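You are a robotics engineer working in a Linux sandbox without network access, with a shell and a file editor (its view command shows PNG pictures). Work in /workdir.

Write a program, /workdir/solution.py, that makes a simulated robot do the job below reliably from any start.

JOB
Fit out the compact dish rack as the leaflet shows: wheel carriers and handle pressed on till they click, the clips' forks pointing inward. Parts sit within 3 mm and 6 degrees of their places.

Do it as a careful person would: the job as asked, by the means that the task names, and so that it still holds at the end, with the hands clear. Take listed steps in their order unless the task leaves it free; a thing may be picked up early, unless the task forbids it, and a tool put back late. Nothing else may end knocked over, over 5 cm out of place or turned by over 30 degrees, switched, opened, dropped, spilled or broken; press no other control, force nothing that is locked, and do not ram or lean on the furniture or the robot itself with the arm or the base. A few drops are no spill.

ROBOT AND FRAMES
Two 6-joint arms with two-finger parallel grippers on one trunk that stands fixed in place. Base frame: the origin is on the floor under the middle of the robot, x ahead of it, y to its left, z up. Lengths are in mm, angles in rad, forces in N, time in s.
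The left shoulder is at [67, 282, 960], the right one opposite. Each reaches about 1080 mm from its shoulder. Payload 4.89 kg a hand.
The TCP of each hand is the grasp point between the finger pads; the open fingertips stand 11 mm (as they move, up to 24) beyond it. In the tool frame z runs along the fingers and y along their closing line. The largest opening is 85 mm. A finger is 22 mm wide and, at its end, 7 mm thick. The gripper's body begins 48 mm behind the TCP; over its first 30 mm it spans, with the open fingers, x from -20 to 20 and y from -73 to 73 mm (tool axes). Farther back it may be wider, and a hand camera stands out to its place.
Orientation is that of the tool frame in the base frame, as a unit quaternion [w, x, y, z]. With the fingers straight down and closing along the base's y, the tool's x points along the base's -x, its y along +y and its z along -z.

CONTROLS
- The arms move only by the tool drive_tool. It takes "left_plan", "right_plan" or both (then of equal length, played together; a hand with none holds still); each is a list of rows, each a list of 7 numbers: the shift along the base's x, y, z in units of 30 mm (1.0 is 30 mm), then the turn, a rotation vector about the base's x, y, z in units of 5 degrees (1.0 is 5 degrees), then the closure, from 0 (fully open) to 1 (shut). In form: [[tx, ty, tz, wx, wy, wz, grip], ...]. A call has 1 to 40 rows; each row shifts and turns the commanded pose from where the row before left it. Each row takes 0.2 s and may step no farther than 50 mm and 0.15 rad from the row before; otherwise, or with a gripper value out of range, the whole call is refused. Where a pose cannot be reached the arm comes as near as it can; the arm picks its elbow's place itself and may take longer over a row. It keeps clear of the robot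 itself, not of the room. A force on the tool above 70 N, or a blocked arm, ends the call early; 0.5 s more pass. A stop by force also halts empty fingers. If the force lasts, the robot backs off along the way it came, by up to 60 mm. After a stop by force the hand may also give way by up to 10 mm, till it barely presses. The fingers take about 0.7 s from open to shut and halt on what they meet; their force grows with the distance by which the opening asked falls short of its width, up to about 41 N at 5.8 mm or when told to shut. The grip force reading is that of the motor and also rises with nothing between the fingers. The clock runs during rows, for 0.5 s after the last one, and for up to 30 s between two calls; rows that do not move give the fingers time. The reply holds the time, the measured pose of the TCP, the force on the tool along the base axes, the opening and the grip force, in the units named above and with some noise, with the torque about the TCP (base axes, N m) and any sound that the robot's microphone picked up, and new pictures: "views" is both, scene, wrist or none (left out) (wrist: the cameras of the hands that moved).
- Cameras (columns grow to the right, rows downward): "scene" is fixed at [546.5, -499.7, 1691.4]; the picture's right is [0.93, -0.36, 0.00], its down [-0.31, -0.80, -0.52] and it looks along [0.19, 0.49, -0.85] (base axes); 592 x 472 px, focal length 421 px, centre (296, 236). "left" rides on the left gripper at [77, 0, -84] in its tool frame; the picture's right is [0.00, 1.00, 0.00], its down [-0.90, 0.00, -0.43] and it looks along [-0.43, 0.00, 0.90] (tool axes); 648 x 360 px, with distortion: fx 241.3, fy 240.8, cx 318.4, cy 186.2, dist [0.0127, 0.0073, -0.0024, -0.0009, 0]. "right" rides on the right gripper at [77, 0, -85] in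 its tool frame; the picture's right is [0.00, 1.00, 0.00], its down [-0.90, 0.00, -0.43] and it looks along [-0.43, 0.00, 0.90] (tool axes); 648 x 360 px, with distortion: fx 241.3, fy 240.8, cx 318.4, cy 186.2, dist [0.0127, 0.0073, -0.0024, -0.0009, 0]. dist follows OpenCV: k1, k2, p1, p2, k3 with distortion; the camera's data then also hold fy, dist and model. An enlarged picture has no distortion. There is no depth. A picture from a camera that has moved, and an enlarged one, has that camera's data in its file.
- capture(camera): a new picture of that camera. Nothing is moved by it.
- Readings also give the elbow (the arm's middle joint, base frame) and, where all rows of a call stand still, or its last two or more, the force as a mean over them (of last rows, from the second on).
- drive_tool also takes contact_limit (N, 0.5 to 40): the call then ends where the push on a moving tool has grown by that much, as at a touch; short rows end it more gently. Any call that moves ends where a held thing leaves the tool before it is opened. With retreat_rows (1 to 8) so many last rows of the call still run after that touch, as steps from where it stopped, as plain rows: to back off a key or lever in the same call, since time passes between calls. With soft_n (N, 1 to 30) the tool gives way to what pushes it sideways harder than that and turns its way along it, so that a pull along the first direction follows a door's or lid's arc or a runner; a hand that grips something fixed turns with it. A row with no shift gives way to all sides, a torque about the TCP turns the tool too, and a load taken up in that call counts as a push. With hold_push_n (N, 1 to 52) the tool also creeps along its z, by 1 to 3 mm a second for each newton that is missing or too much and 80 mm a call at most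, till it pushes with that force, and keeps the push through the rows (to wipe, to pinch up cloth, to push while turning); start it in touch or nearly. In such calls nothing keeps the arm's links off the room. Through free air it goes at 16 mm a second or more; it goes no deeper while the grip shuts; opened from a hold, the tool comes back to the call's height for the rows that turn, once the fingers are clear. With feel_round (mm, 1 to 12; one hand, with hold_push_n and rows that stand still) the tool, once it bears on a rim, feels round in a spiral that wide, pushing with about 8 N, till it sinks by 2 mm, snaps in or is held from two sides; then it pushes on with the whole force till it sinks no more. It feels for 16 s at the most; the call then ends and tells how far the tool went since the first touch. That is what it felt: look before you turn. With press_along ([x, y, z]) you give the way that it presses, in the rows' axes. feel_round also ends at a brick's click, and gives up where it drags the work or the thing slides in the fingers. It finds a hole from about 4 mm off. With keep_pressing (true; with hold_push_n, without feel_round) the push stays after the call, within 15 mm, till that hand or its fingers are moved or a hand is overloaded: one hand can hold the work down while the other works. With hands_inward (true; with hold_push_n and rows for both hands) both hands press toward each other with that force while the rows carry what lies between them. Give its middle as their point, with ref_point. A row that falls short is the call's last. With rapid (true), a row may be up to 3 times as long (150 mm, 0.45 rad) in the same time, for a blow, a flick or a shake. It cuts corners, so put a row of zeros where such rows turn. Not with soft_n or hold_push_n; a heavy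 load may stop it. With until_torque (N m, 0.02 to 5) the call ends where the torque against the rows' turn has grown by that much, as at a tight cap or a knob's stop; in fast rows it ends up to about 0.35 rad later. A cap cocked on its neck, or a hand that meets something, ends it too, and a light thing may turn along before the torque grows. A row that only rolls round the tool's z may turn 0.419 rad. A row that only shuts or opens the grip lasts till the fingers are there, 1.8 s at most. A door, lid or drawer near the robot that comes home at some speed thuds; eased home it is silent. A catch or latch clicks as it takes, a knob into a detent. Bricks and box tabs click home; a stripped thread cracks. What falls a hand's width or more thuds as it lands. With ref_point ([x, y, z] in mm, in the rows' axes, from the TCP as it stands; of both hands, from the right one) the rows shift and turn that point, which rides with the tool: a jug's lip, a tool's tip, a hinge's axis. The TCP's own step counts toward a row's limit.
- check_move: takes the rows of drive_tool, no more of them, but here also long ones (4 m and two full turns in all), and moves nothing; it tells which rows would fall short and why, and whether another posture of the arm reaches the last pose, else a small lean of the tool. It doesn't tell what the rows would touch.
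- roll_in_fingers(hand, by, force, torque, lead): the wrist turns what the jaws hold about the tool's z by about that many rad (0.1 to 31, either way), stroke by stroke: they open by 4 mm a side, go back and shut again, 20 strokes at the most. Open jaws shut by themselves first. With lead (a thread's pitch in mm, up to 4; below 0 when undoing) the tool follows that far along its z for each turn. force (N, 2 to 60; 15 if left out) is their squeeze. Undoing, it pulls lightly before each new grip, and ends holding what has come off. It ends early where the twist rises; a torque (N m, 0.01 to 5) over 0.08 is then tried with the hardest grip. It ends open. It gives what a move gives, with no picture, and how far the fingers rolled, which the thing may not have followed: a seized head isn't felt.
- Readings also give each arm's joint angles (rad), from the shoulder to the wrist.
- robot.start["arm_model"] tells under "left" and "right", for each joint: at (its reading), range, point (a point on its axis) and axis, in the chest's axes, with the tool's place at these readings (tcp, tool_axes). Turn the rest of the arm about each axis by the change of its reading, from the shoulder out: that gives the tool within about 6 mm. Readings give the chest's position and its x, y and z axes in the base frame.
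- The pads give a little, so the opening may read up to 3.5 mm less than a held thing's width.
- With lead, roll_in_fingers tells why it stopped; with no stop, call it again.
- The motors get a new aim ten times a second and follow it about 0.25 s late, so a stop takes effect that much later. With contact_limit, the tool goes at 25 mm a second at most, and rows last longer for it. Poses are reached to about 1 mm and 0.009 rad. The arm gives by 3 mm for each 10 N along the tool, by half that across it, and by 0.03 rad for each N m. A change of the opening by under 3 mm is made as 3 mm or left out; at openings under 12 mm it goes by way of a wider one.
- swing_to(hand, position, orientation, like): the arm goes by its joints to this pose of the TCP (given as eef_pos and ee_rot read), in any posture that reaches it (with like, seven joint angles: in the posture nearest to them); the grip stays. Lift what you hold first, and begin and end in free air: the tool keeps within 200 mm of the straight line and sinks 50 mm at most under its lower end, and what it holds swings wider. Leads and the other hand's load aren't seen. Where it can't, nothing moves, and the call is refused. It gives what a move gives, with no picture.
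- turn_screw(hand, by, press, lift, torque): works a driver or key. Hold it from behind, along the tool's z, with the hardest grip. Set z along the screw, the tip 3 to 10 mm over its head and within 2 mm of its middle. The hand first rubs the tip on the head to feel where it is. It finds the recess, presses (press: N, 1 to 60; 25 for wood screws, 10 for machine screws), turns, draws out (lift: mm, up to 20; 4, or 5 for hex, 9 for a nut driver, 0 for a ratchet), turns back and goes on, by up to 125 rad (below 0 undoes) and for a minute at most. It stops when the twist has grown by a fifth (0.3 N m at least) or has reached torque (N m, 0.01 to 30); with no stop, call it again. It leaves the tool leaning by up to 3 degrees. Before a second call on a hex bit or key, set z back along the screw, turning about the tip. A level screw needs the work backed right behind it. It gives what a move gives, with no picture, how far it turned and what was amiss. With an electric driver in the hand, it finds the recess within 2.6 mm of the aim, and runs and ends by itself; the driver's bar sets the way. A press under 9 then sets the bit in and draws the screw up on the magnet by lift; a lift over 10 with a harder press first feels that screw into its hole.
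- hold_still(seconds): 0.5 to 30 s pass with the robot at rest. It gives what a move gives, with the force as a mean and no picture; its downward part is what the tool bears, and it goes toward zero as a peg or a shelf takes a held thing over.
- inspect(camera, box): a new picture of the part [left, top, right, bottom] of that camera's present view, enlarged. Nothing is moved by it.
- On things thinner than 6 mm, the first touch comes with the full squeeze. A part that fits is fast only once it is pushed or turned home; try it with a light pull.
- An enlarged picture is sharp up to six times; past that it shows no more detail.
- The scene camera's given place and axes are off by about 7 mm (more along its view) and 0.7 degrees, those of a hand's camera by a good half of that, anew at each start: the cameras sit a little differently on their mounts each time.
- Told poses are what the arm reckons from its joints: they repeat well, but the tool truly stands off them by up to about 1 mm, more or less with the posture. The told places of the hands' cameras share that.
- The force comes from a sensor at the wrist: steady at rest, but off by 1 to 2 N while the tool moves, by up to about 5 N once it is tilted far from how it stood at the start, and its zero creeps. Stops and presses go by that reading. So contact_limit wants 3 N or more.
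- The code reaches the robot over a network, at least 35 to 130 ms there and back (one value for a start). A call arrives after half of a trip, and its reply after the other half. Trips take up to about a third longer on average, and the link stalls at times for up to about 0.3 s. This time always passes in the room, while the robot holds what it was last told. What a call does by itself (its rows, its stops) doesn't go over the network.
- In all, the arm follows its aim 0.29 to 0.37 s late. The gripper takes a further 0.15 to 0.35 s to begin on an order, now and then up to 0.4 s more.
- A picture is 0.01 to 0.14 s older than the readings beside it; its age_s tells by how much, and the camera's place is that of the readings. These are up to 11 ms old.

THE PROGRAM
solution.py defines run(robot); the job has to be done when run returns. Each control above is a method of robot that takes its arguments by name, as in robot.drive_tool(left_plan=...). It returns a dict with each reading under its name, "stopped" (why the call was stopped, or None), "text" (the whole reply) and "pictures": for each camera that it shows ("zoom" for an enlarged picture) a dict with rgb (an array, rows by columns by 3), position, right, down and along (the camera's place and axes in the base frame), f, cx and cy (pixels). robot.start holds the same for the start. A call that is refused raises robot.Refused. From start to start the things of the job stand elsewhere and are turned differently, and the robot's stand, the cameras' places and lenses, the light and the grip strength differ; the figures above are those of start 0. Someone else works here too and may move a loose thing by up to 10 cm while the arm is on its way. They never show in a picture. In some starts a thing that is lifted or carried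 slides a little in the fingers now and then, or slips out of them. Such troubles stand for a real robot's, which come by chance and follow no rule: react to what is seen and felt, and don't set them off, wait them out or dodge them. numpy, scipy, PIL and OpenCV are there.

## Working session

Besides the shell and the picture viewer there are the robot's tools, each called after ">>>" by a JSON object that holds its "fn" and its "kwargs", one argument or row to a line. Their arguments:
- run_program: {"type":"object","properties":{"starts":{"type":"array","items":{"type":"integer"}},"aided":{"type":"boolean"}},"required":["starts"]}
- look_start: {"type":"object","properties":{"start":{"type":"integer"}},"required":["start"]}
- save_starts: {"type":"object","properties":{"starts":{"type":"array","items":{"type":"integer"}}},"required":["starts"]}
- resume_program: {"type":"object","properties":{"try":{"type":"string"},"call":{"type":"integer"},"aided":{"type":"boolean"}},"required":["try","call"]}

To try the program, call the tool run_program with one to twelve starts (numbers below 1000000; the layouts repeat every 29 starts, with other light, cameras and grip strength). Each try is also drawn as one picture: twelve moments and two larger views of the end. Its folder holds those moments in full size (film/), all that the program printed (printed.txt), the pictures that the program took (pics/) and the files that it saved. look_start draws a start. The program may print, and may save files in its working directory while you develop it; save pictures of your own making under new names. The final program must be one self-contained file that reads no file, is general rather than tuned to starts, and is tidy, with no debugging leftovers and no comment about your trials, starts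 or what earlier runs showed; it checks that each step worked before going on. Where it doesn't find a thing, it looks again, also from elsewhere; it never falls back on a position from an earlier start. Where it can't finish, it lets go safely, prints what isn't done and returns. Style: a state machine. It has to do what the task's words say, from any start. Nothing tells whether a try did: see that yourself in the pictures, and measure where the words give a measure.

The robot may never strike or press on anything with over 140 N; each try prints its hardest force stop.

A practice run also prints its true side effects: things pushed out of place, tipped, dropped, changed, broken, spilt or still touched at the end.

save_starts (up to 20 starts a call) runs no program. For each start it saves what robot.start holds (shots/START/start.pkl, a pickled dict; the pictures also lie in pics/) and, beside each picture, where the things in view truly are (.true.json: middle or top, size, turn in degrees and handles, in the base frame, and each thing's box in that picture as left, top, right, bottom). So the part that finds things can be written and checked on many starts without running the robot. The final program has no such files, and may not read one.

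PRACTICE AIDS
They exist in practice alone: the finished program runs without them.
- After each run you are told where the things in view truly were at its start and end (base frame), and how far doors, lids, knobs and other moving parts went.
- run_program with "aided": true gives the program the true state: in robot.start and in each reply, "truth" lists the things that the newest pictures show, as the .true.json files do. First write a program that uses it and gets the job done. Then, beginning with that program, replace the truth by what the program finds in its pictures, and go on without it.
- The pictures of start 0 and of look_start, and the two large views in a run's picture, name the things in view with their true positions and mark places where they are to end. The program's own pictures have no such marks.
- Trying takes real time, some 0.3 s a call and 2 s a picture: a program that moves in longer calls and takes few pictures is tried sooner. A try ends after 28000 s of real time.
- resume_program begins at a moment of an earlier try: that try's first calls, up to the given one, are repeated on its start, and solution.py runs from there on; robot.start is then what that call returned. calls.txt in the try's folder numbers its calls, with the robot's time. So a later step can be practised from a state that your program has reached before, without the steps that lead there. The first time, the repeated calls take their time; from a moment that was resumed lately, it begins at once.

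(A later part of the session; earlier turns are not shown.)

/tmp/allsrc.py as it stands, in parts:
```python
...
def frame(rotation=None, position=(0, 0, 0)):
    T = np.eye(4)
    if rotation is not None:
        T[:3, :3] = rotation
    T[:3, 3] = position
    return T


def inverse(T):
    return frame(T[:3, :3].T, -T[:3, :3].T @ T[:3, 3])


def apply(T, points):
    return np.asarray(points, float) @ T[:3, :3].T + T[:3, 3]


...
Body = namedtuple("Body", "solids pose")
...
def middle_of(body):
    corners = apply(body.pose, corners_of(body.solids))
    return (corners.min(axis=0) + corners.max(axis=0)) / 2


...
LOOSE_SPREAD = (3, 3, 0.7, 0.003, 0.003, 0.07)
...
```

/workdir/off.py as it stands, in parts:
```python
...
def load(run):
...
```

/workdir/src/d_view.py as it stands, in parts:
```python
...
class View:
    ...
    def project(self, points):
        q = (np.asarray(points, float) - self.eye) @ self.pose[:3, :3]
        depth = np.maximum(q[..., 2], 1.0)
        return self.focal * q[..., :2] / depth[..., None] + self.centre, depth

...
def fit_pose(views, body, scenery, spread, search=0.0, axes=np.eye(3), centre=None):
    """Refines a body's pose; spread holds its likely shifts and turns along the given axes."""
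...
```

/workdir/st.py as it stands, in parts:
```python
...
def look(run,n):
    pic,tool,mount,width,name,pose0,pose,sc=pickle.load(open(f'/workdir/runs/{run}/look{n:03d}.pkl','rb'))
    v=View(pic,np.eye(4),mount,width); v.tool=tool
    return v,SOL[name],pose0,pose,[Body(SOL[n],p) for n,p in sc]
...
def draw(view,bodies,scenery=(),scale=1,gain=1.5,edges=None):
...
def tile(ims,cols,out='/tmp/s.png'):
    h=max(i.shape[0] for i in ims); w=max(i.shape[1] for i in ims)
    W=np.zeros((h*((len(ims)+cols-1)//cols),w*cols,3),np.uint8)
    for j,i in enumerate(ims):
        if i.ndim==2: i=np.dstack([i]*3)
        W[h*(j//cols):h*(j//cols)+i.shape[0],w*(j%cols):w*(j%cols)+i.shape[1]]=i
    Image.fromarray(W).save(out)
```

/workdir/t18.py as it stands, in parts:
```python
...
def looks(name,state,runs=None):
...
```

```bash
cd /workdir && cat st.py t17.py t18.py t20.py t10.py stats.py ed.py; ls runs
```

```text
"""load dev states"""
import gzip,pickle,sys,time,glob,numpy as np
src=''.join(open(f).read() for f in sorted(glob.glob('/workdir/src/*.py')))
open('/tmp/allsrc.py','w').write(src)
log=show=log_move=log_arm=lambda *a:None
exec(compile(src,'/tmp/allsrc.py','exec'))
from PIL import Image
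np.set_printoptions(precision=2,suppress=True,linewidth=200,legacy='1.25')
class FakeRobot:
    def __init__(s,n): s.start=pickle.load(open(f'/workdir/shots/{n}/start.pkl','rb'))
def state(run,call):
    n=int(run.split('start')[1]); d=pickle.load(gzip.open(f'/workdir/runs/{run}/state{call:03d}.gz'))
    j=Job(FakeRobot(n%29 if n>19 else n)); sc=j.scene
    sc.rack,sc.table,sc.holder,sc.top,sc.strangers=d['rack'],d['table'],d['holder'],d['top'],d['strangers'].astype(np.float32)
    for k,p,pr,seat in d['parts']:
        sc.parts.append(Part(LEAFLET_ORDER[k],p,pr)); sc.parts[-1].seat=seat
    for a,m in zip(j.arms,d['mounts']): a.mount=m
    return j
def setpose(a,T):
    q=Rotation.from_matrix(T[:3,:3]).as_quat(); a.reply={**a.reply,a.side+'_ee_rot':np.roll(q,1),a.side+'_eef_pos':T[:3,3]}; a.aim=T
SOL={k.name:k.solids for k in LEAFLET_ORDER}; SOL['rack']=RACK; SOL['holder']=HOLDER
def look(run,n):
    pic,tool,mount,width,name,pose0,pose,sc=pickle.load(open(f'/workdir/runs/{run}/look{n:03d}.pkl','rb'))
    v=View(pic,np.eye(4),mount,width); v.tool=tool
    return v,SOL[name],pose0,pose,[Body(SOL[n],p) for n,p in sc]
def survey(run,call):
    V=[]
    for pic,tool,mount,width in pickle.load(open(f'/workdir/runs/{run}/survey{call:03d}.pkl','rb')):
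        v=View(pic,np.eye(4),mount,width); v.tool=tool; V.append(v)
    return V
def draw(view,bodies,scenery=(),scale=1,gain=1.5,edges=None):
    im=(255*(np.clip(view.rgb-5,0,255)/255)**(1/gain)).astype(np.uint8)
    im=cv2.resize(im,None,fx=scale,fy=scale,interpolation=cv2.INTER_CUBIC)
    for b in bodies:
        p,n,c=outline(view,b,[view.fingers]+[s for s in scenery if s is not b])
        if not len(p): continue
        px=view.project(p)[0]
        col=np.tile((255,0,0),(len(p),1))
        if edges:
            _,pl,st=edge_strengths(view,p,n,c,8); sc=view.focal/view.project(p)[1]
            ok=((np.abs(pl)<1.3*(.7+.25*sc)[:,None])&(st>.15)).any(1); col[ok]=(0,255,0)
        for q,k in zip((px+.5)*scale-.5,col): cv2.circle(im,tuple(np.round(q).astype(int)),0 if scale<2 else 1,tuple(int(v) for v in k),-1)
    return im
def tile(ims,cols,out='/tmp/s.png'):
    h=max(i.shape[0] for i in ims); w=max(i.shape[1] for i in ims)
    W=np.zeros((h*((len(ims)+cols-1)//cols),w*cols,3),np.uint8)
    for j,i in enumerate(ims):
        if i.ndim==2: i=np.dstack([i]*3)
        W[h*(j//cols):h*(j//cols)+i.shape[0],w*(j%cols):w*(j%cols)+i.shape[1]]=i
    Image.fromarray(W).save(out)
from st import *
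run=sys.argv[1]; ims=[]
for n in map(int,sys.argv[3:]):
    v,so,p0,p,sc=look(run,n); im=draw(v,[Body(so,p)],sc,scale=float(sys.argv[2]),edges=True); cv2.putText(im,str(n),(5,15),0,.5,(255,255,0)); ims.append(im)
tile(ims,2 if float(sys.argv[2])<1.5 else 1)
from st import *
import re
def looks(name,state,runs=None):
    out=[]
    for f in sorted(glob.glob('runs/01[34]_start*/log.txt')) if runs is None else runs:
        st=None
        for l in open(f):
            if '==' in l: st=l.split()[-1]
            m=re.search(r'look#(\d+) (.*?) shift',l)
            if m and m.group(2)==name and st==state: out.append((f.split('/')[1],int(m.group(1))))
    return out
if __name__=='__main__':
  L=looks('divider','sight'); print(len(L)); ims=[]
  for run,n in L[::2][:16]:
    v,so,p0,p,sc=look(run,n); im=draw(v,[Body(so,p)],sc,scale=2,edges=True)
    q=v.project(apply(p,[[0,25.5,0],[0,-25.5,0]]))[0]; q=q[q[:,1].argmin()]*2
    x,y=int(q[0]),int(q[1]); im=np.pad(im,((60,400),(60,60),(0,0)))[y+30:y+420,x+20:x+100].copy(); cv2.putText(im,run[9:]+'#%d'%n,(2,12),0,.4,(255,255,0)); ims.append(im)
  tile(ims,16)
from st import *
from t18 import looks
def refit(run,n,state,name):
    v,so,p0,p,sc=look(run,n)
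    if state=='sight' and name!='host': q,f=fit_pose([v],Body(so,p0),sc,HELD_SPREAD,8,axes=v.tool[:3,:3],centre=v.tool[:3,3])
    else: q,f=fit_pose([v],Body(so,p0),sc,LOOSE_SPREAD,10)
    return v,so,p0,p,q,f,sc
if __name__=='__main__':
  L=looks('divider','sight'); ims=[]
  for run,n in L[::2][:16]:
    v,so,p0,p,q,f,sc=refit(run,n,'sight','divider'); im=draw(v,[Body(so,q)],sc,scale=2,edges=True); print(run,n,(q-p)[:3,3],round(f.support,2),f.count)
    q=v.project(apply(q,[[0,25.5,0],[0,-25.5,0]]))[0]; q=q[q[:,1].argmin()]*2
    x,y=int(q[0]),int(q[1]); im=np.pad(im,((60,400),(60,60),(0,0)))[y+30:y+420,x+20:x+100].copy(); cv2.putText(im,run[9:]+'#%d'%n,(2,12),0,.4,(255,255,0)); ims.append(im)
  tile(ims,16)
from t9 import *
def desc(P,k): return '%s(%d,%d)'%('r%d'%k.rest_of(P),P[0,3],P[1,3])
def sim(s,verbose=True):
    sc,arms,views=stock(s)
    if sc.missing():
        sc.parts=[p for p in sc.parts if p.kind is DIVIDER]+[p for p in true_parts(truth(s)) if p.kind is not DIVIDER]
        sc.strangers=np.array(sc.strangers)*(PLACES[...,1]>-380)
    t0=time.time(); n=0; worst=0
    for kind in LEAFLET_ORDER:
        line=[]
        for it in range(20):
            if not sc.empty_seats(kind): break
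            m=next_move(sc,list(arms.values()),kind)
            if m is None:
                t1=time.time(); m=next_drag(sc,list(arms.values()),sc.loose(kind)[0]); line.append('DRAG %.0fs'%(time.time()-t1))
            if m is None: line.append('STUCK '+str([desc(p.pose,kind) for p in sc.loose(kind)])+str(sc.empty_seats(kind))); break
            a,b=m.part.pose@m.grasp.tool,m.goal@m.grasp.tool
            line.append('%s %s>%s w%d %d/%d c%.1f'%(m.arm.side[0],desc(m.part.pose,kind),desc(m.goal,kind) if m.seat is None else 'S%d'%m.seat,m.grasp.width,round(tilt_of(a)),round(tilt_of(b)),m.cost))
            O=Obstacles(sc,m.part); pts=np.concatenate([hand_points(m.grasp.width,m.grasp.opening),apply(inverse(m.grasp.tool),kind.points)])
            T=shifted(a,HOVER*Z); q=Rotation.from_matrix(T[:3,:3]).as_quat()
            m.arm.reply={m.arm.side+'_ee_rot':np.roll(q,1),m.arm.side+'_eef_pos':T[:3,3]}
            try: R=route(m.arm,O,shifted(b,(HOVER if m.seat is None else kind.engage+GAP)*Z),pts); line[-1]+=' z%d'%max(r[2,3] for r in R)
            except Mishap: line[-1]+=' NOWAY'
            m.part.pose,m.part.seat=m.goal,m.seat; n+=1
        if verbose: print('  ',kind.name[:5],' | '.join(line))
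        if sc.empty_seats(kind):
            for p,k in zip(sc.loose(kind),sc.empty_seats(kind)): p.pose,p.seat=sc.host_of(kind).pose@kind.seats[k],k
    print(s,'rack',sc.rack[:2,3].round(),'moves',n,'time',round(time.time()-t0))
if __name__=='__main__':
    t0=time.time(); print([(k.name,len(k.grasps),[i for i,_ in k.steady_rests()]) for k in LEAFLET_ORDER],time.time()-t0)
    for s in map(int,sys.argv[1:]): sim(s)
import re,sys,glob,collections,numpy as np
R=collections.defaultdict(list)
for f in sorted(sum([glob.glob(f'runs/{r}_start*/log.txt') for r in sys.argv[1].split(',')],[])):
    cur=None
    for l in open(f):
        m=re.search(r'MOVE (.*?) (left|right) .*> (\S+) w(\d+) tilt (\S+)',l)
        if m: mv=m.groups()
        if '== insert' in l: cur=[]; R[mv[0]].append((f.split('/')[1][9:],mv,cur))
        elif '==' in l: cur=None
        m=re.search(r'     (\w+) off \[(.*?)\]',l)
        if m and cur is not None and m.group(1)!='above': cur.append((m.group(1),np.array(m.group(2).split(),float),'snap' in l))
for k in R:
    if len(sys.argv)>2 and k[:4] not in sys.argv[2]: continue
    direct=[c for _,_,c in R[k] if c and not any(t in('felt','probe') for t,_,_ in c)]
    E=np.array([c[-1][1] for c in direct])
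    print(k,len(R[k]),'direct',len(direct),'end mean',E.mean(0).round(1),'sd',E.std(0).round(1),'zmax',E[:,2].max())
    for s,mv,c in R[k]:
        if c and (any(t in('felt','probe') for t,_,_ in c) or c[-1][1][2]>3): print('    ',s,mv[1][0],mv[2],'w'+mv[3],mv[4],' '.join('%s(%.1f %.1f %.1f)%s'%(t[0],*v,'*'*sn) for t,v,sn in c))
def sub(f,a,b):
    f='/workdir/'+f
    s=open(f).read(); assert s.count(a)==1,(f,a,s.count(a)); open(f,'w').write(s.replace(a,b))
005_start0
006_start0
007_start0
008_start0
008_start1
008_start2
008_start3
008_start4
008_start5
008_start6
008_start7
008_start8
008_start9
009_start0
010_start0
011_start0
012_start0
012_start1
012_start2
012_start3
012_start4
012_start5
012_start6
012_start7
012_start8
012_start9
013_start0
014_start1
014_start10
014_start11
014_start12
014_start2
014_start3
014_start4
014_start5
014_start6
014_start7
014_start8
014_start9
015_start2
```

View /workdir/start0/pics/000_scene.png

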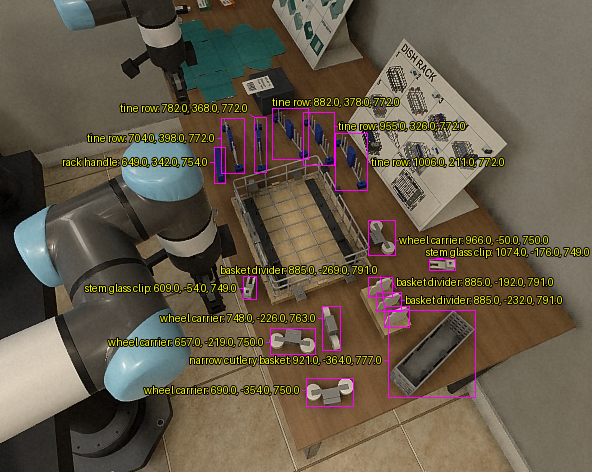

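```bash
cd /workdir && ls runs/014_start12 | grep -v '^look' | grep -v '^state' | head -30; grep -n -A28 "MOVE divider" runs/014_start12/log.txt | head -120 | cut -c1-190
```

```text
calls.txt
film
film.png
log.txt
pics
printed.txt
solution.py
survey024.pkl
survey440.pkl
truth.pkl
240:[286] MOVE divider right r0(876,-236) > S0 w6 tilt 1/0 cost 0.4
241-[286] == approach
242-[289]     look#48 divider shift [-0.31 -0.31 -0.09] rot [ 0.67 -0.12 -0.04] support 1.00 n 41
243-[289] == grasp
244-[294]     down off [ 0.13 -0.14 -0.38] 0.5deg F [-0.4  0.2  0.5] w 18.4  
245-[295]     shut off [ 0.13 -0.04 -0.38] 0.4deg F [-0.2  0.6  1. ] w 6.0  
246-[296] == carry
247-[297] == sight
248-[298]     look#49 divider shift [ 0.43 -0.48 -0.14] rot [-0.38 -0.16 -0.59] support 0.93 n 38
249-[299]     look#50 basket shift [-0.63 -1.4   1.44] rot [0.03 0.01 0.16] support 0.65 n 350
250-[299] == insert
251-[300]     above off [ 0.34  0.39 -0.  ] 0.2deg F [0.  1.  0.6] w 6.0  
252-[301]     in off [ 0.24  0.19 -0.5 ] 0.2deg F [ 0.  -0.2  2.8] w 6.0  
253-[301] == release
254-[303] == verify
255-[304]     look#51 divider shift [ 0.94  0.28 -0.07] rot [-0.14  0.36  0.24] support 1.00 n 40
256-[304] == choose
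257:[304] MOVE divider right r0(874,-196) > S1 w6 tilt 1/0 cost 0.4
258-[304] == approach
259-[307]     look#52 divider shift [-0.31 -0.48 -0.09] rot [ 0.69 -0.12 -0.17] support 1.00 n 41
260-[307] == grasp
261-[310]     down off [-0.35  0.36 -0.26] 0.2deg F [-0.5  1.2  0.6] w 18.0  
262-[311]     shut off [-0.35  0.36 -0.16] 0.3deg F [-0.7  1.5  0.5] w 6.0  
263-[312] == carry
264-[313] == sight
265-[314]     look#53 divider shift [ 0.71 -0.46 -0.38] rot [-0.51 -0.36 -0.96] support 0.97 n 39
266-[315]     look#54 basket shift [-0.92 -1.81  1.86] rot [0.02 0.02 0.1 ] support 0.61 n 393
267-[315] == insert
268-[317]     above off [-0.11  0.31 -0.09] 0.1deg F [0.  0.8 0.7] w 6.0  
269-[318]     in off [ 0.19  0.31 -1.09] 0.2deg F [-1.1  0.3  3. ] w 6.0  
270-[318] == release
271-[320] == verify
272-[321]     look#55 divider shift [ 1.12  0.74 -0.38] rot [-0.35  0.35  0.35] support 1.00 n 40
273-[321] == choose
274:[321] MOVE divider right r0(879,-274) > S2 w6 tilt 2/0 cost 0.4
275-[321] == approach
276-[324]     look#56 divider shift [-0.45 -0.7  -0.1 ] rot [-0.51 -0.26  0.35] support 0.98 n 41
277-[324] == grasp
278-[327]     down off [-0.28  0.03  0.14] 0.3deg F [-0.3  0.2  0.8] w 18.4  
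279-[328]     shut off [-0.28  0.03  0.04] 0.3deg F [0.  0.2 1. ] w 6.0  
280-[329] == carry
281-[330] == sight
282-[331]     look#57 divider shift [ 0.63 -0.97 -0.48] rot [-0.97 -0.35 -0.95] support 0.97 n 35
283-[332]     look#58 basket shift [-0.42 -2.27  1.42] rot [0.02 0.04 0.38] support 0.61 n 331
284-[332] == insert
285-[335]     above off [-0.28 -0.11 -0.56] 0.2deg F [-0.1  0.9 -0.3] w 6.0  
286-[336]     in off [-0.18 -0.11 -1.06] 0.2deg F [-0.4  0.4  3.1] w 6.0  
287-[336] == release
288-[338] == verify
289-[339]     look#59 divider shift [-0.21 -0.15  0.21] rot [0.09 0.15 0.53] support 1.00 n 40
290-[339] == choose
291-[339] MOVE clip left r0(654,-315) > S1 w20 tilt 15/15 cost 2.9
292-[339] == approach
293-[344]     look#60 clip shift [ 1.36  0.57 -0.42] rot [ 0.03 -0.01 -0.56] support 1.00 n 136
294-[344] == grasp
295-[348]     down off [-0.22 -0.64  0.28] 0.2deg F [-1.1 -1.5 -0.8] w 30.0  
296-[349]     shut off [-0.22 -0.64  0.38] 0.3deg F [-1.3 -1.1 -0.6] w 20.0  
297-[350] == carry
298-[351] == sight
299-[352]     look#61 clip shift [ 0.41 -0.05 -0.93] rot [ 0.97 -0.34 -0.4 ] support 0.91 n 67
300-[353]     look#62 rack shift [-0.13  1.31 -0.68] rot [0.06 0.04 0.19] support 0.70 n 549
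301-[353] == insert
302-[356]     above off [ 0.46  0.03 -0.08] 0.2deg F [-1.5 -1.2 -1.2] w 20.0  
```

```bash
cd /workdir && export OMP_NUM_THREADS=1 && python3 stats.py 013,014 divi,bask,clip,tine; grep -n -A60 "MOVE divider" runs/014_start10/log.txt | cut -c1-170 | sed -n 18,100p
```

```text
tine row 48 direct 45 end mean [ 0.1  0.2 -0.2] sd [0.3 0.3 1. ] zmax 3.58
     0 l S0 w12 0/0 i(0.3 0.1 8.3) f(0.1 2.5 -0.8)
     10 l S2 w12 0/0 i(0.3 0.4 3.8) p(0.6 0.1 3.6)
     12 l S1 w12 0/0 i(0.5 -0.0 6.9) f(-2.1 3.0 -0.4)
     7 l S3 w12 15/15 i(0.7 -0.0 6.7) f(-1.2 0.9 4.0) p(-1.1 0.7 4.0)
     7 l S3 w12 15/15 i(0.2 0.1 4.6) p(-0.6 -0.3 3.1)
basket 14 direct 6 end mean [0.  0.3 2.2] sd [0.7 0.3 0.8] zmax 3.46
     0 r S0 w3 0/0 i(0.8 0.0 14.7) f(-3.9 -1.0 0.7)
     11 r S0 w3 0/0 i(-0.2 -0.4 15.2) f(-1.0 -0.3 10.4)
     11 r S0 w3 0/0 i(0.3 0.1 16.0) f(-4.7 0.5 2.0) p(-4.3 0.7 1.9)
     12 r S0 w3 0/0 i(-0.0 -0.0 15.5) f(-2.0 -1.3 2.4) p(-1.2 -0.5 2.6)
     4 r S0 w3 0/0 i(-0.2 0.2 4.4) p(-1.0 0.6 3.5)
     4 r S0 w3 0/0 i(0.1 0.6 15.9) f(-1.4 0.0 2.6) p(-1.4 0.1 2.4)
     5 r S0 w3 0/0 i(-0.5 -0.7 14.5) f(-5.4 2.8 9.2)
     5 r S0 w3 0/0 i(-0.1 -0.6 12.9) f(-4.5 0.7 8.7)
     5 r S0 w3 0/0 i(0.3 0.4 14.2) f(-4.3 -2.9 9.2)
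divider 32 direct 22 end mean [ 0.2  0.  -0.1] sd [0.4 0.3 1.4] zmax 5.44
     0 r S1 w6 1/0 i(0.0 0.8 68.8) f(-0.4 0.6 -1.8)
     10 r S1 w6 1/0 i(0.2 0.3 5.5) p(0.6 0.3 5.4)
     10 r S1 w6 1/0 i(0.1 0.0 75.9) f(3.1 -4.5 72.5)
     10 r S1 w6 1/0 i(-0.5 -0.2 74.1) f(3.0 -0.3 67.3)
     4 r S0 w6 1/0 i(0.0 -0.4 70.0) f(1.9 2.4 -0.9)
     4 r S2 w6 2/0 i(-0.1 -0.4 70.0) f(-4.2 -3.4 68.0)
     4 r S2 w6 2/0 i(0.3 0.2 69.7) f(1.1 1.9 -0.4)
     5 r S0 w6 15/15 i(-0.6 0.0 71.1) f(0.4 -5.6 69.5)
     5 r S0 w6 15/15 i(-0.2 0.3 70.1) f(0.7 -6.0 67.9)
     5 r S0 w6 15/15 i(0.0 0.4 69.1) f(1.1 -5.1 67.1)
     7 r S0 w6 1/0 i(0.5 -0.1 70.2) f(-1.1 1.6 0.8)
clip 15 direct 11 end mean [-0.2  0.4  2.2] sd [0.3 0.5 0.5] zmax 3.02
     0 l S1 w20 15/15 i(0.4 0.4 14.4) f(2.1 1.2 1.5) p(2.1 1.4 1.4)
     3 l S1 w20 15/15 i(0.1 0.4 14.0) f(-2.2 0.3 1.4)
     4 l S1 w20 15/15 i(-0.2 -0.3 3.0) p(-0.2 -0.3 3.0)
     7 l S1 w20 15/15 i(0.6 0.2 16.0) f(0.7 0.2 2.7) p(0.6 0.2 2.7)
     7 r S0 w20 30/30 i(-0.4 -0.2 15.9) f(-2.1 0.0 2.5) p(-2.2 -0.1 2.5)
237:[270] MOVE divider right r0(876,-239) > S1 w6 tilt 1/0 cost 0.4
238-[270] == approach
239-[273]     look#50 divider shift [0.16 0.4  0.01] rot [ 0.83 -0.07 -0.67] support 1.00 n 41
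240-[273] == grasp
241-[278]     down off [ 0.12  0.53 -0.03] 0.3deg F [0.5 0.2 0.5] w 18.0  
242-[279]     shut off [ 0.22  0.53 -0.03] 0.3deg F [ 0.4 -0.1  0.4] w 5.9  
243-[280] == carry
244-[281] == sight
245-[282]     look#51 divider shift [ 0.01  0.83 -0.04] rot [ 0.54 -0.13  0.22] support 0.92 n 39
246-[283]     look#52 basket shift [-1.47 -0.49  1.46] rot [ 0.02 -0.   -0.05] support 0.64 n 393
247-[283] == insert
248-[286]     above off [-0.07 -0.72 -0.26] 0.2deg F [0.1 0.4 1.1] w 5.9  
249-[287]     in off [0.23 0.28 5.54] 0.2deg F [ 0.  -0.1  1.8] w 5.9 stopped in row 3 (right hand): the force on the tool changed by as much as was asked; the commanded 
250-[288]     pressed off [0.63 0.28 5.44] 0.2deg F [-1.2 -0.8 10.8] w 5.9  
251-[289] == carry
252-[290] == sight
253-[291]     look#53 divider shift [-0.05  0.25 -0.01] rot [0.17 0.15 0.09] support 0.88 n 34
254-[292]     look#54 basket shift [-1.45 -1.14  1.59] rot [ 0.05 -0.01 -0.03] support 0.64 n 396
255-[292] == insert
256-[295]     above off [-0.1  -0.07  0.98] 0.2deg F [-0.6 -1.1  6.3] w 5.9  
257-[296]     in off [ 0.1   0.03 75.88] 0.3deg F [ 0.7 -1.1  1.3] w 5.9 stopped in row 1 (right hand): the force on the tool changed by as much as was asked; the command
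258-[297]     felt off [ 3.1  -4.47 72.48] 0.3deg F [-0.3 -1.1  8.3] w 5.9  
259-[298] == carry
260-[299] == sight
261-[300]     look#55 divider shift [-0.36 -0.46 -0.  ] rot [-0.38  0.79 -0.04] support 0.64 n 36
262-[301]     look#56 basket shift [-0.98  0.71  1.58] rot [ 0.04 -0.01 -0.03] support 0.64 n 395
263-[301] == insert
264-[302]     above off [-0.37  0.03  0.41] 0.3deg F [ 0.9 -0.9  1.4] w 5.9  
265-[303]     in off [-0.47 -0.17 74.11] 0.3deg F [ 0.2 -0.2  1.2] w 5.9 stopped in row 1 (right hand): the force on the tool changed by as much as was asked; the command
266-[304]     felt off [ 3.03 -0.27 67.31] 4.7deg F [0.6 3.8 9.7] w 5.9  
267-[304] TROUBLE the divider doesn't go home
268-[305] == recover
269-[306] == carry
270-[307] == sight
271-[308]     look#57 divider shift [ 1.72  1.08 -0.21] rot [ 0.54 -1.03 -0.92] support 0.74 n 42
272-[308] == set_down
273-[312]     set off [-0.23 -0.34 24.  ] 0.3deg F [0.6 0.8 1.6] w 5.9 stopped in row 1 (right hand): the force on the tool changed by as much as was asked; the commanded
274-[312] TROUBLE something is in the way of setting down the divider
275-[313] == recover
276-[314]     HEARD thud None
277-[315] == survey
278-[339]   fitted tine row 4 [ 0.62  0.8  -0.11] 0.6 0.81 702
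279-[339]   fitted divider 0 [ 1.59 -0.1  -0.19] 0.6 0.95 117
280-[339]   fitted basket 0 [-0.39 -0.44  1.32] 0.3 0.86 1159
281-[339]   fitted tine row 1 [-0.35  0.31  0.15] 0.4 0.83 814
282-[339]   fitted wheel carrier 2 [0.13 0.8  0.11] 0.4 0.84 249
283-[339]   fitted tine row 3 [-0.41  0.75  0.19] 0.5 0.82 859
284-[339]   fitted wheel carrier 3 [ 0.27  0.73 -0.15] 1.0 0.82 373
285-[339]   fitted tine row 0 [-0.46  0.51 -0.06] 0.4 0.8 780
286-[339]   fitted tine row 2 [0.27 0.58 0.17] 0.4 0.83 864
287-[339]   fitted wheel carrier 1 [ 0.01 -0.81  0.1 ] 0.4 0.83 217
288-[339]   fitted wheel carrier 0 [-0.42 -0.51  0.29] 0.3 0.86 256
289-[339] stock {} [('divi', 1, 794.0, -351.0, 0.81), ('divi', 0, 875.0, -318.0, 0.77), ('hand', 0, 637.0, 335.0, 0.73), ('clip', 0, 744.0, -352.0, 0.6), ('clip', 0, 656.
290-[339] == choose
291:[339] MOVE divider right r0(875,-317) > S1 w6 tilt 2/0 cost 0.4
292-[339] == approach
293-[341]     look#58 divider shift [-0.61 -0.02 -0.08] rot [-0.48 -0.19  0.16] support 0.98 n 51
294-[341] == grasp
295-[345]     down off [-0.41  0.56  0.44] 0.1deg F [ 0.3 -0.2  1. ] w 18.0  
296-[346]     shut off [-0.41  0.46  0.44] 0.1deg F [ 0.1 -0.3  1.1] w 5.9  
297-[347] == carry
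298-[348] == sight
299-[349]     look#59 divider shift [-0.26  1.6  -0.21] rot [1.17 0.04 0.04] support 0.97 n 36
300-[350]     look#60 basket shift [-0.72  0.13 -0.15] rot [-0.16  0.04 -0.23] support 0.53 n 431
301-[350] == insert
302-[353]     above off [0.29 0.13 0.42] 0.4deg F [-1.  -0.3  0.6] w 5.9  
303-[354]     in off [-0.01 -0.07  0.52] 0.3deg F [-0.5  0.   2.2] w 5.9 stopped in row 3 (right hand): the force on the tool changed by as much as was asked; the command
304-[354] == release
305-[356] == verify
306-[357]     look#61 divider shift [-0.1  -0.67 -0.28] rot [0.35 0.15 0.12] support 1.00 n 38
307-[357] == choose
308:[357] MOVE divider right r1(794,-350) > r1(713,-261) w32 tilt 1/1 cost 16.4
309-[357] == approach
310-[360]     look#62 divider shift [ 0.07  0.81 -0.79] rot [-0.    0.   -0.25] support 0.94 n 117
311-[360] == grasp
312-[365]     down off [ 0.52 -0.11  0.02] 0.4deg F [0.2 0.3 1.7] w 41.6  
313-[366]     shut off [ 0.72 -0.01  2.52] 0.2deg F [-0.1  0.6  6.1] w 0.0  
314-[366] TROUBLE the fingers missed the divider
315-[367] == recover
316-[369] == survey
317-[392]   fitted tine row 4 [ 0.58  0.7  -0.04] 0.7 0.81 693
318-[392]   fitted divider 0 [ 0.62 -0.1  -0.  ] 0.4 0.96 106
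319-[392]   fitted basket 0 [-1.04 -0.62  1.82] 0.3 0.87 1126
```

```bash
cd /workdir && export OMP_NUM_THREADS=1 && cat > t21.py <<'EOF'
from st import *
from t18 import looks
import json
def true_basket(run):
    s=int(run.split('start')[1])
    for f in glob.glob(f'shots/{s}/pics/*.true.json')+glob.glob(f'shots/{s}/*.true.json'):
        d=json.load(open(f))
        for t in (d if isinstance(d,list) else d.get('things',[])):
            if 'basket' in t['name'] and 'divider' not in t['name']: return t
if __name__=='__main__':
  print(true_basket('014_start1'))
  ims=[]
  for run,n in looks('basket','approach'):
    v,so,p0,p,sc=look(run,n)
    q,f=fit_pose([v],Body(so,p0),sc,LOOSE_SPREAD,10)
    t=true_basket(run); c=np.array(t.get('middle',t.get('top')),float)
    e=lambda P:(P[:3,:3].T@(middle_of(Body(so,P))-c))
    print(run,n,'survey',e(p0),'old',e(p),'new',e(q),round(f.support,2),f.count,'cam',apply(inverse(q),v.eye))
    im=draw(v,[Body(so,q)],sc,edges=True); cv2.putText(im,run[9:]+'#%d'%n,(2,12),0,.5,(255,255,0)); ims.append(im)
  tile(ims[:12],3)
EOF
python3 t21.py
```

```text
{'name': 'narrow cutlery basket', 'centre': [917.0, -392.0, 777.0], 'size': [58.0, 190.0, 75.0], 'yaw': -85.0, 'tilt': 0, 'foot_top_z': [740.0, 815.0], 'box': [380, 268, 471, 365]}
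013_start0 46 survey [nan nan nan] old [nan nan nan] new [nan nan nan] 0.97 378 cam [ 25.88  60.49 229.84]
014_start1 44 survey [nan nan nan] old [nan nan nan] new [nan nan nan] 0.14 399 cam [ 37.11 101.56 214.97]
014_start1 45 survey [nan nan nan] old [nan nan nan] new [nan nan nan] 0.88 417 cam [ 26.97 100.57 216.5 ]
014_start10 42 survey [nan nan nan] old [nan nan nan] new [nan nan nan] 0.94 360 cam [ 31.07  53.33 225.36]
014_start11 42 survey [nan nan nan] old [nan nan nan] new [nan nan nan] 0.98 361 cam [ 26.31  55.35 215.79]
014_start12 44 survey [nan nan nan] old [nan nan nan] new [nan nan nan] 0.98 367 cam [ 28.43  57.15 228.07]
014_start3 44 survey [nan nan nan] old [nan nan nan] new [nan nan nan] 0.92 399 cam [ 28.5   95.14 221.44]
014_start4 44 survey [nan nan nan] old [nan nan nan] new [nan nan nan] 0.96 368 cam [ 26.62  59.1  228.52]
014_start5 47 survey [nan nan nan] old [nan nan nan] new [nan nan nan] 0.86 362 cam [ 30.55  53.81 223.98]
014_start5 48 survey [nan nan nan] old [nan nan nan] new [nan nan nan] 0.93 366 cam [ 29.09  58.82 224.61]
014_start5 56 survey [nan nan nan] old [nan nan nan] new [nan nan nan] 0.81 417 cam [ 30.3  103.11 222.71]
014_start5 57 survey [nan nan nan] old [nan nan nan] new [nan nan nan] 0.84 415 cam [ 30.08  99.73 223.28]
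014_start7 48 survey [nan nan nan] old [nan nan nan] new [nan nan nan] 0.98 356 cam [ 25.98  52.89 215.19]
014_start7 49 survey [nan nan nan] old [nan nan nan] new [nan nan nan] 0.77 357 cam [ 25.6   55.92 214.9 ]
```

```bash
cd /workdir && export OMP_NUM_THREADS=1 && sed -i "s/t.get('middle',t.get('top'))/t['centre']/" t21.py && python3 t21.py
```

```text
{'name': 'narrow cutlery basket', 'centre': [917.0, -392.0, 777.0], 'size': [58.0, 190.0, 75.0], 'yaw': -85.0, 'tilt': 0, 'foot_top_z': [740.0, 815.0], 'box': [380, 268, 471, 365]}
013_start0 46 survey [0.28 2.93 3.58] old [0.51 2.75 3.42] new [0.69 0.82 1.66] 0.97 378 cam [ 25.88  60.49 229.84]
014_start1 44 survey [0.65 0.12 1.8 ] old [-5.38 -1.51  2.02] new [-8.54 -3.27  2.33] 0.14 399 cam [ 37.11 101.56 214.97]
014_start1 45 survey [-37.9  -55.32   1.82] old [-38.23 -56.98   0.8 ] new [-38.23 -57.09   0.51] 0.88 417 cam [ 26.97 100.57 216.5 ]
014_start10 42 survey [0.14 1.62 2.96] old [0.23 0.6  3.07] new [0.75 2.28 1.77] 0.94 360 cam [ 31.07  53.33 225.36]
014_start11 42 survey [0.59 1.31 3.24] old [-0.17  3.63  3.54] new [0.03 1.33 1.52] 0.98 361 cam [ 26.31  55.35 215.79]
014_start12 44 survey [0.08 0.11 3.33] old [-0.35  2.74  3.17] new [-0.17  0.58  1.13] 0.98 367 cam [ 28.43  57.15 228.07]
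014_start3 44 survey [-0.01 -0.23  2.55] old [-0.12 -0.37  2.65] new [-0.01 -0.32  0.45] 0.92 399 cam [ 28.5   95.14 221.44]
014_start4 44 survey [0.55 0.67 2.9 ] old [-0.44  3.23  2.8 ] new [-0.26  1.37  0.93] 0.96 368 cam [ 26.62  59.1  228.52]
014_start5 47 survey [1.31 1.56 3.62] old [0.82 5.69 3.01] new [1.21 4.48 1.73] 0.86 362 cam [ 30.55  53.81 223.98]
014_start5 48 survey [0.82 5.69 3.01] old [0.77 5.3  2.67] new [0.95 3.09 0.66] 0.93 366 cam [ 29.09  58.82 224.61]
014_start5 56 survey [0.75 5.14 1.64] old [1.07 0.32 1.24] new [1.41 4.13 0.87] 0.81 417 cam [ 30.3  103.11 222.71]
014_start5 57 survey [1.07 0.32 1.24] old [0.95 0.73 0.93] new [1.08 3.08 0.01] 0.84 415 cam [ 30.08  99.73 223.28]
014_start7 48 survey [ 2.09 -0.6   2.07] old [0.32 2.57 2.02] new [0.51 0.37 0.09] 0.98 356 cam [ 25.98  52.89 215.19]
014_start7 49 survey [ 4.1  -7.88  2.46] old [ 1.8  -4.78  2.25] new [  2.03 -10.23   0.58] 0.77 357 cam [ 25.6   55.92 214.9 ]
```

View /tmp/s.png

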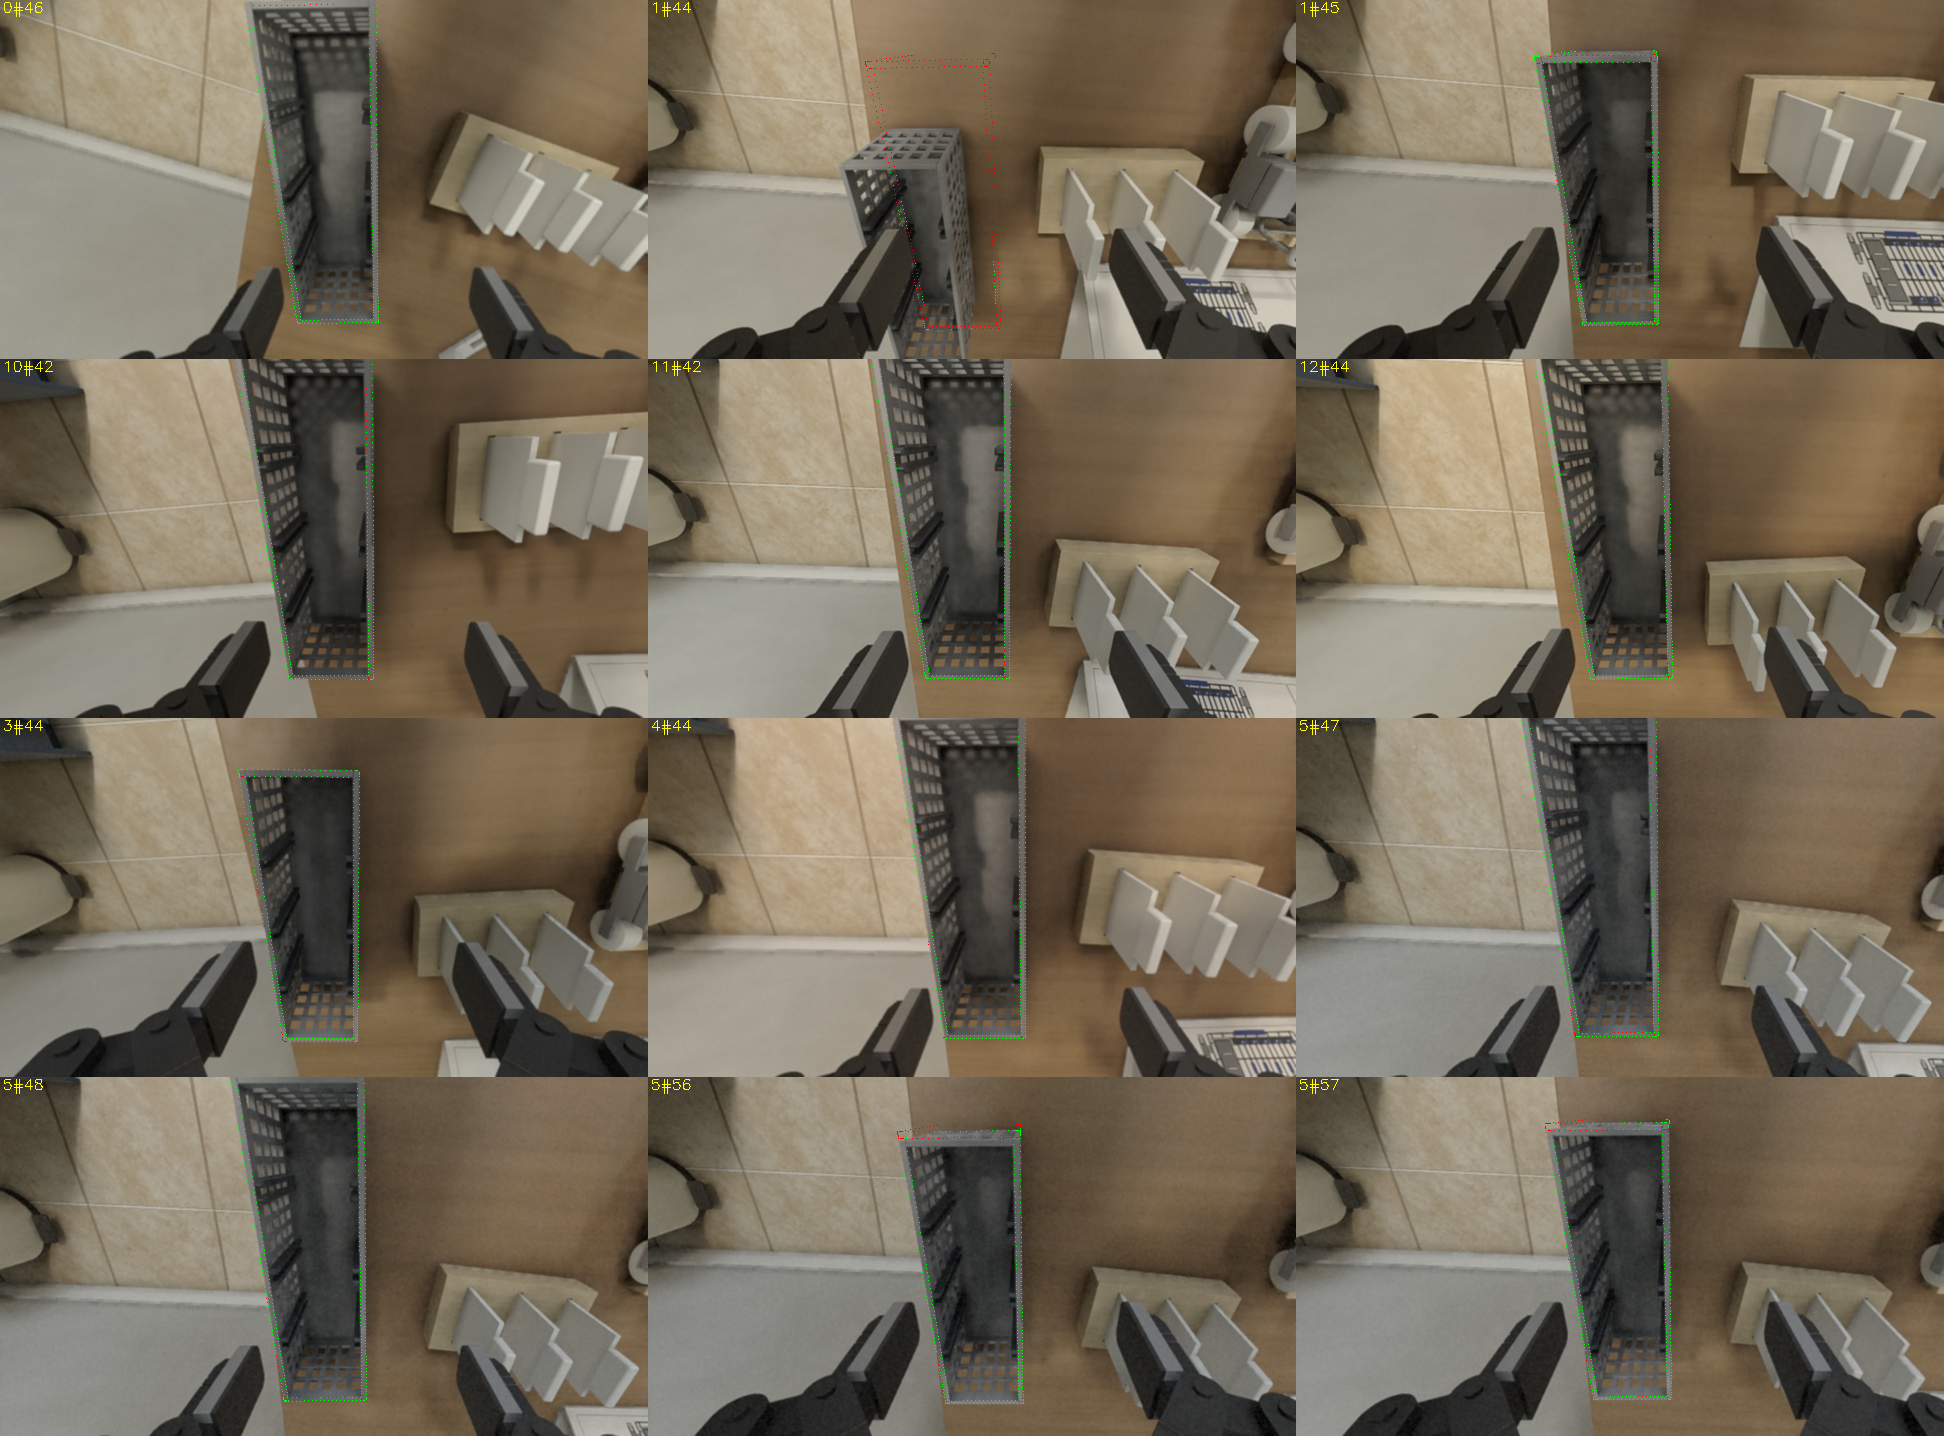

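```bash
cd /workdir && export OMP_NUM_THREADS=1 && cat > t22.py <<'EOF'
from st import *
ims=[]
for run,n in (('014_start5',56),('014_start5',57),('014_start1',45)):
    v,so,p0,p,sc=look(run,n)
    q,f=fit_pose([v],Body(so,p0),sc,LOOSE_SPREAD,10)
    for dy in (0,-3.5):
        q2,f2=fit_pose([v],Body(so,q@frame(None,(0,dy,0))),sc,LOOSE_SPREAD)
        print(run,n,dy,(inverse(q)@q2)[:3,3],f2.support,f2.count)
        im=draw(v,[Body(so,q2)],sc,scale=3,edges=True)
        a=v.project(apply(q,[[0,95,75],[0,-95,75]]))[0]*3
        ims.append(np.concatenate([im[int(y)-70:int(y)+50,int(x)-220:int(x)+220] for x,y in a]))
tile(ims,2)
EOF
python3 t22.py
```

```text
014_start5 56 0 [-0.01 -0.22 -0.27] 0.8143526393700232 416
014_start5 56 -3.5 [-0.37 -3.7  -1.66] 0.8838032130499646 417
014_start5 57 0 [-0.04 -0.12 -0.27] 0.8469453639189637 415
014_start5 57 -3.5 [-0.25 -2.19 -1.12] 0.8861082212778881 413
014_start1 45 0 [-0.05 -0.13 -0.24] 0.8832254170434639 417
014_start1 45 -3.5 [-0.06 -0.2  -0.31] 0.88242590814143 417
```

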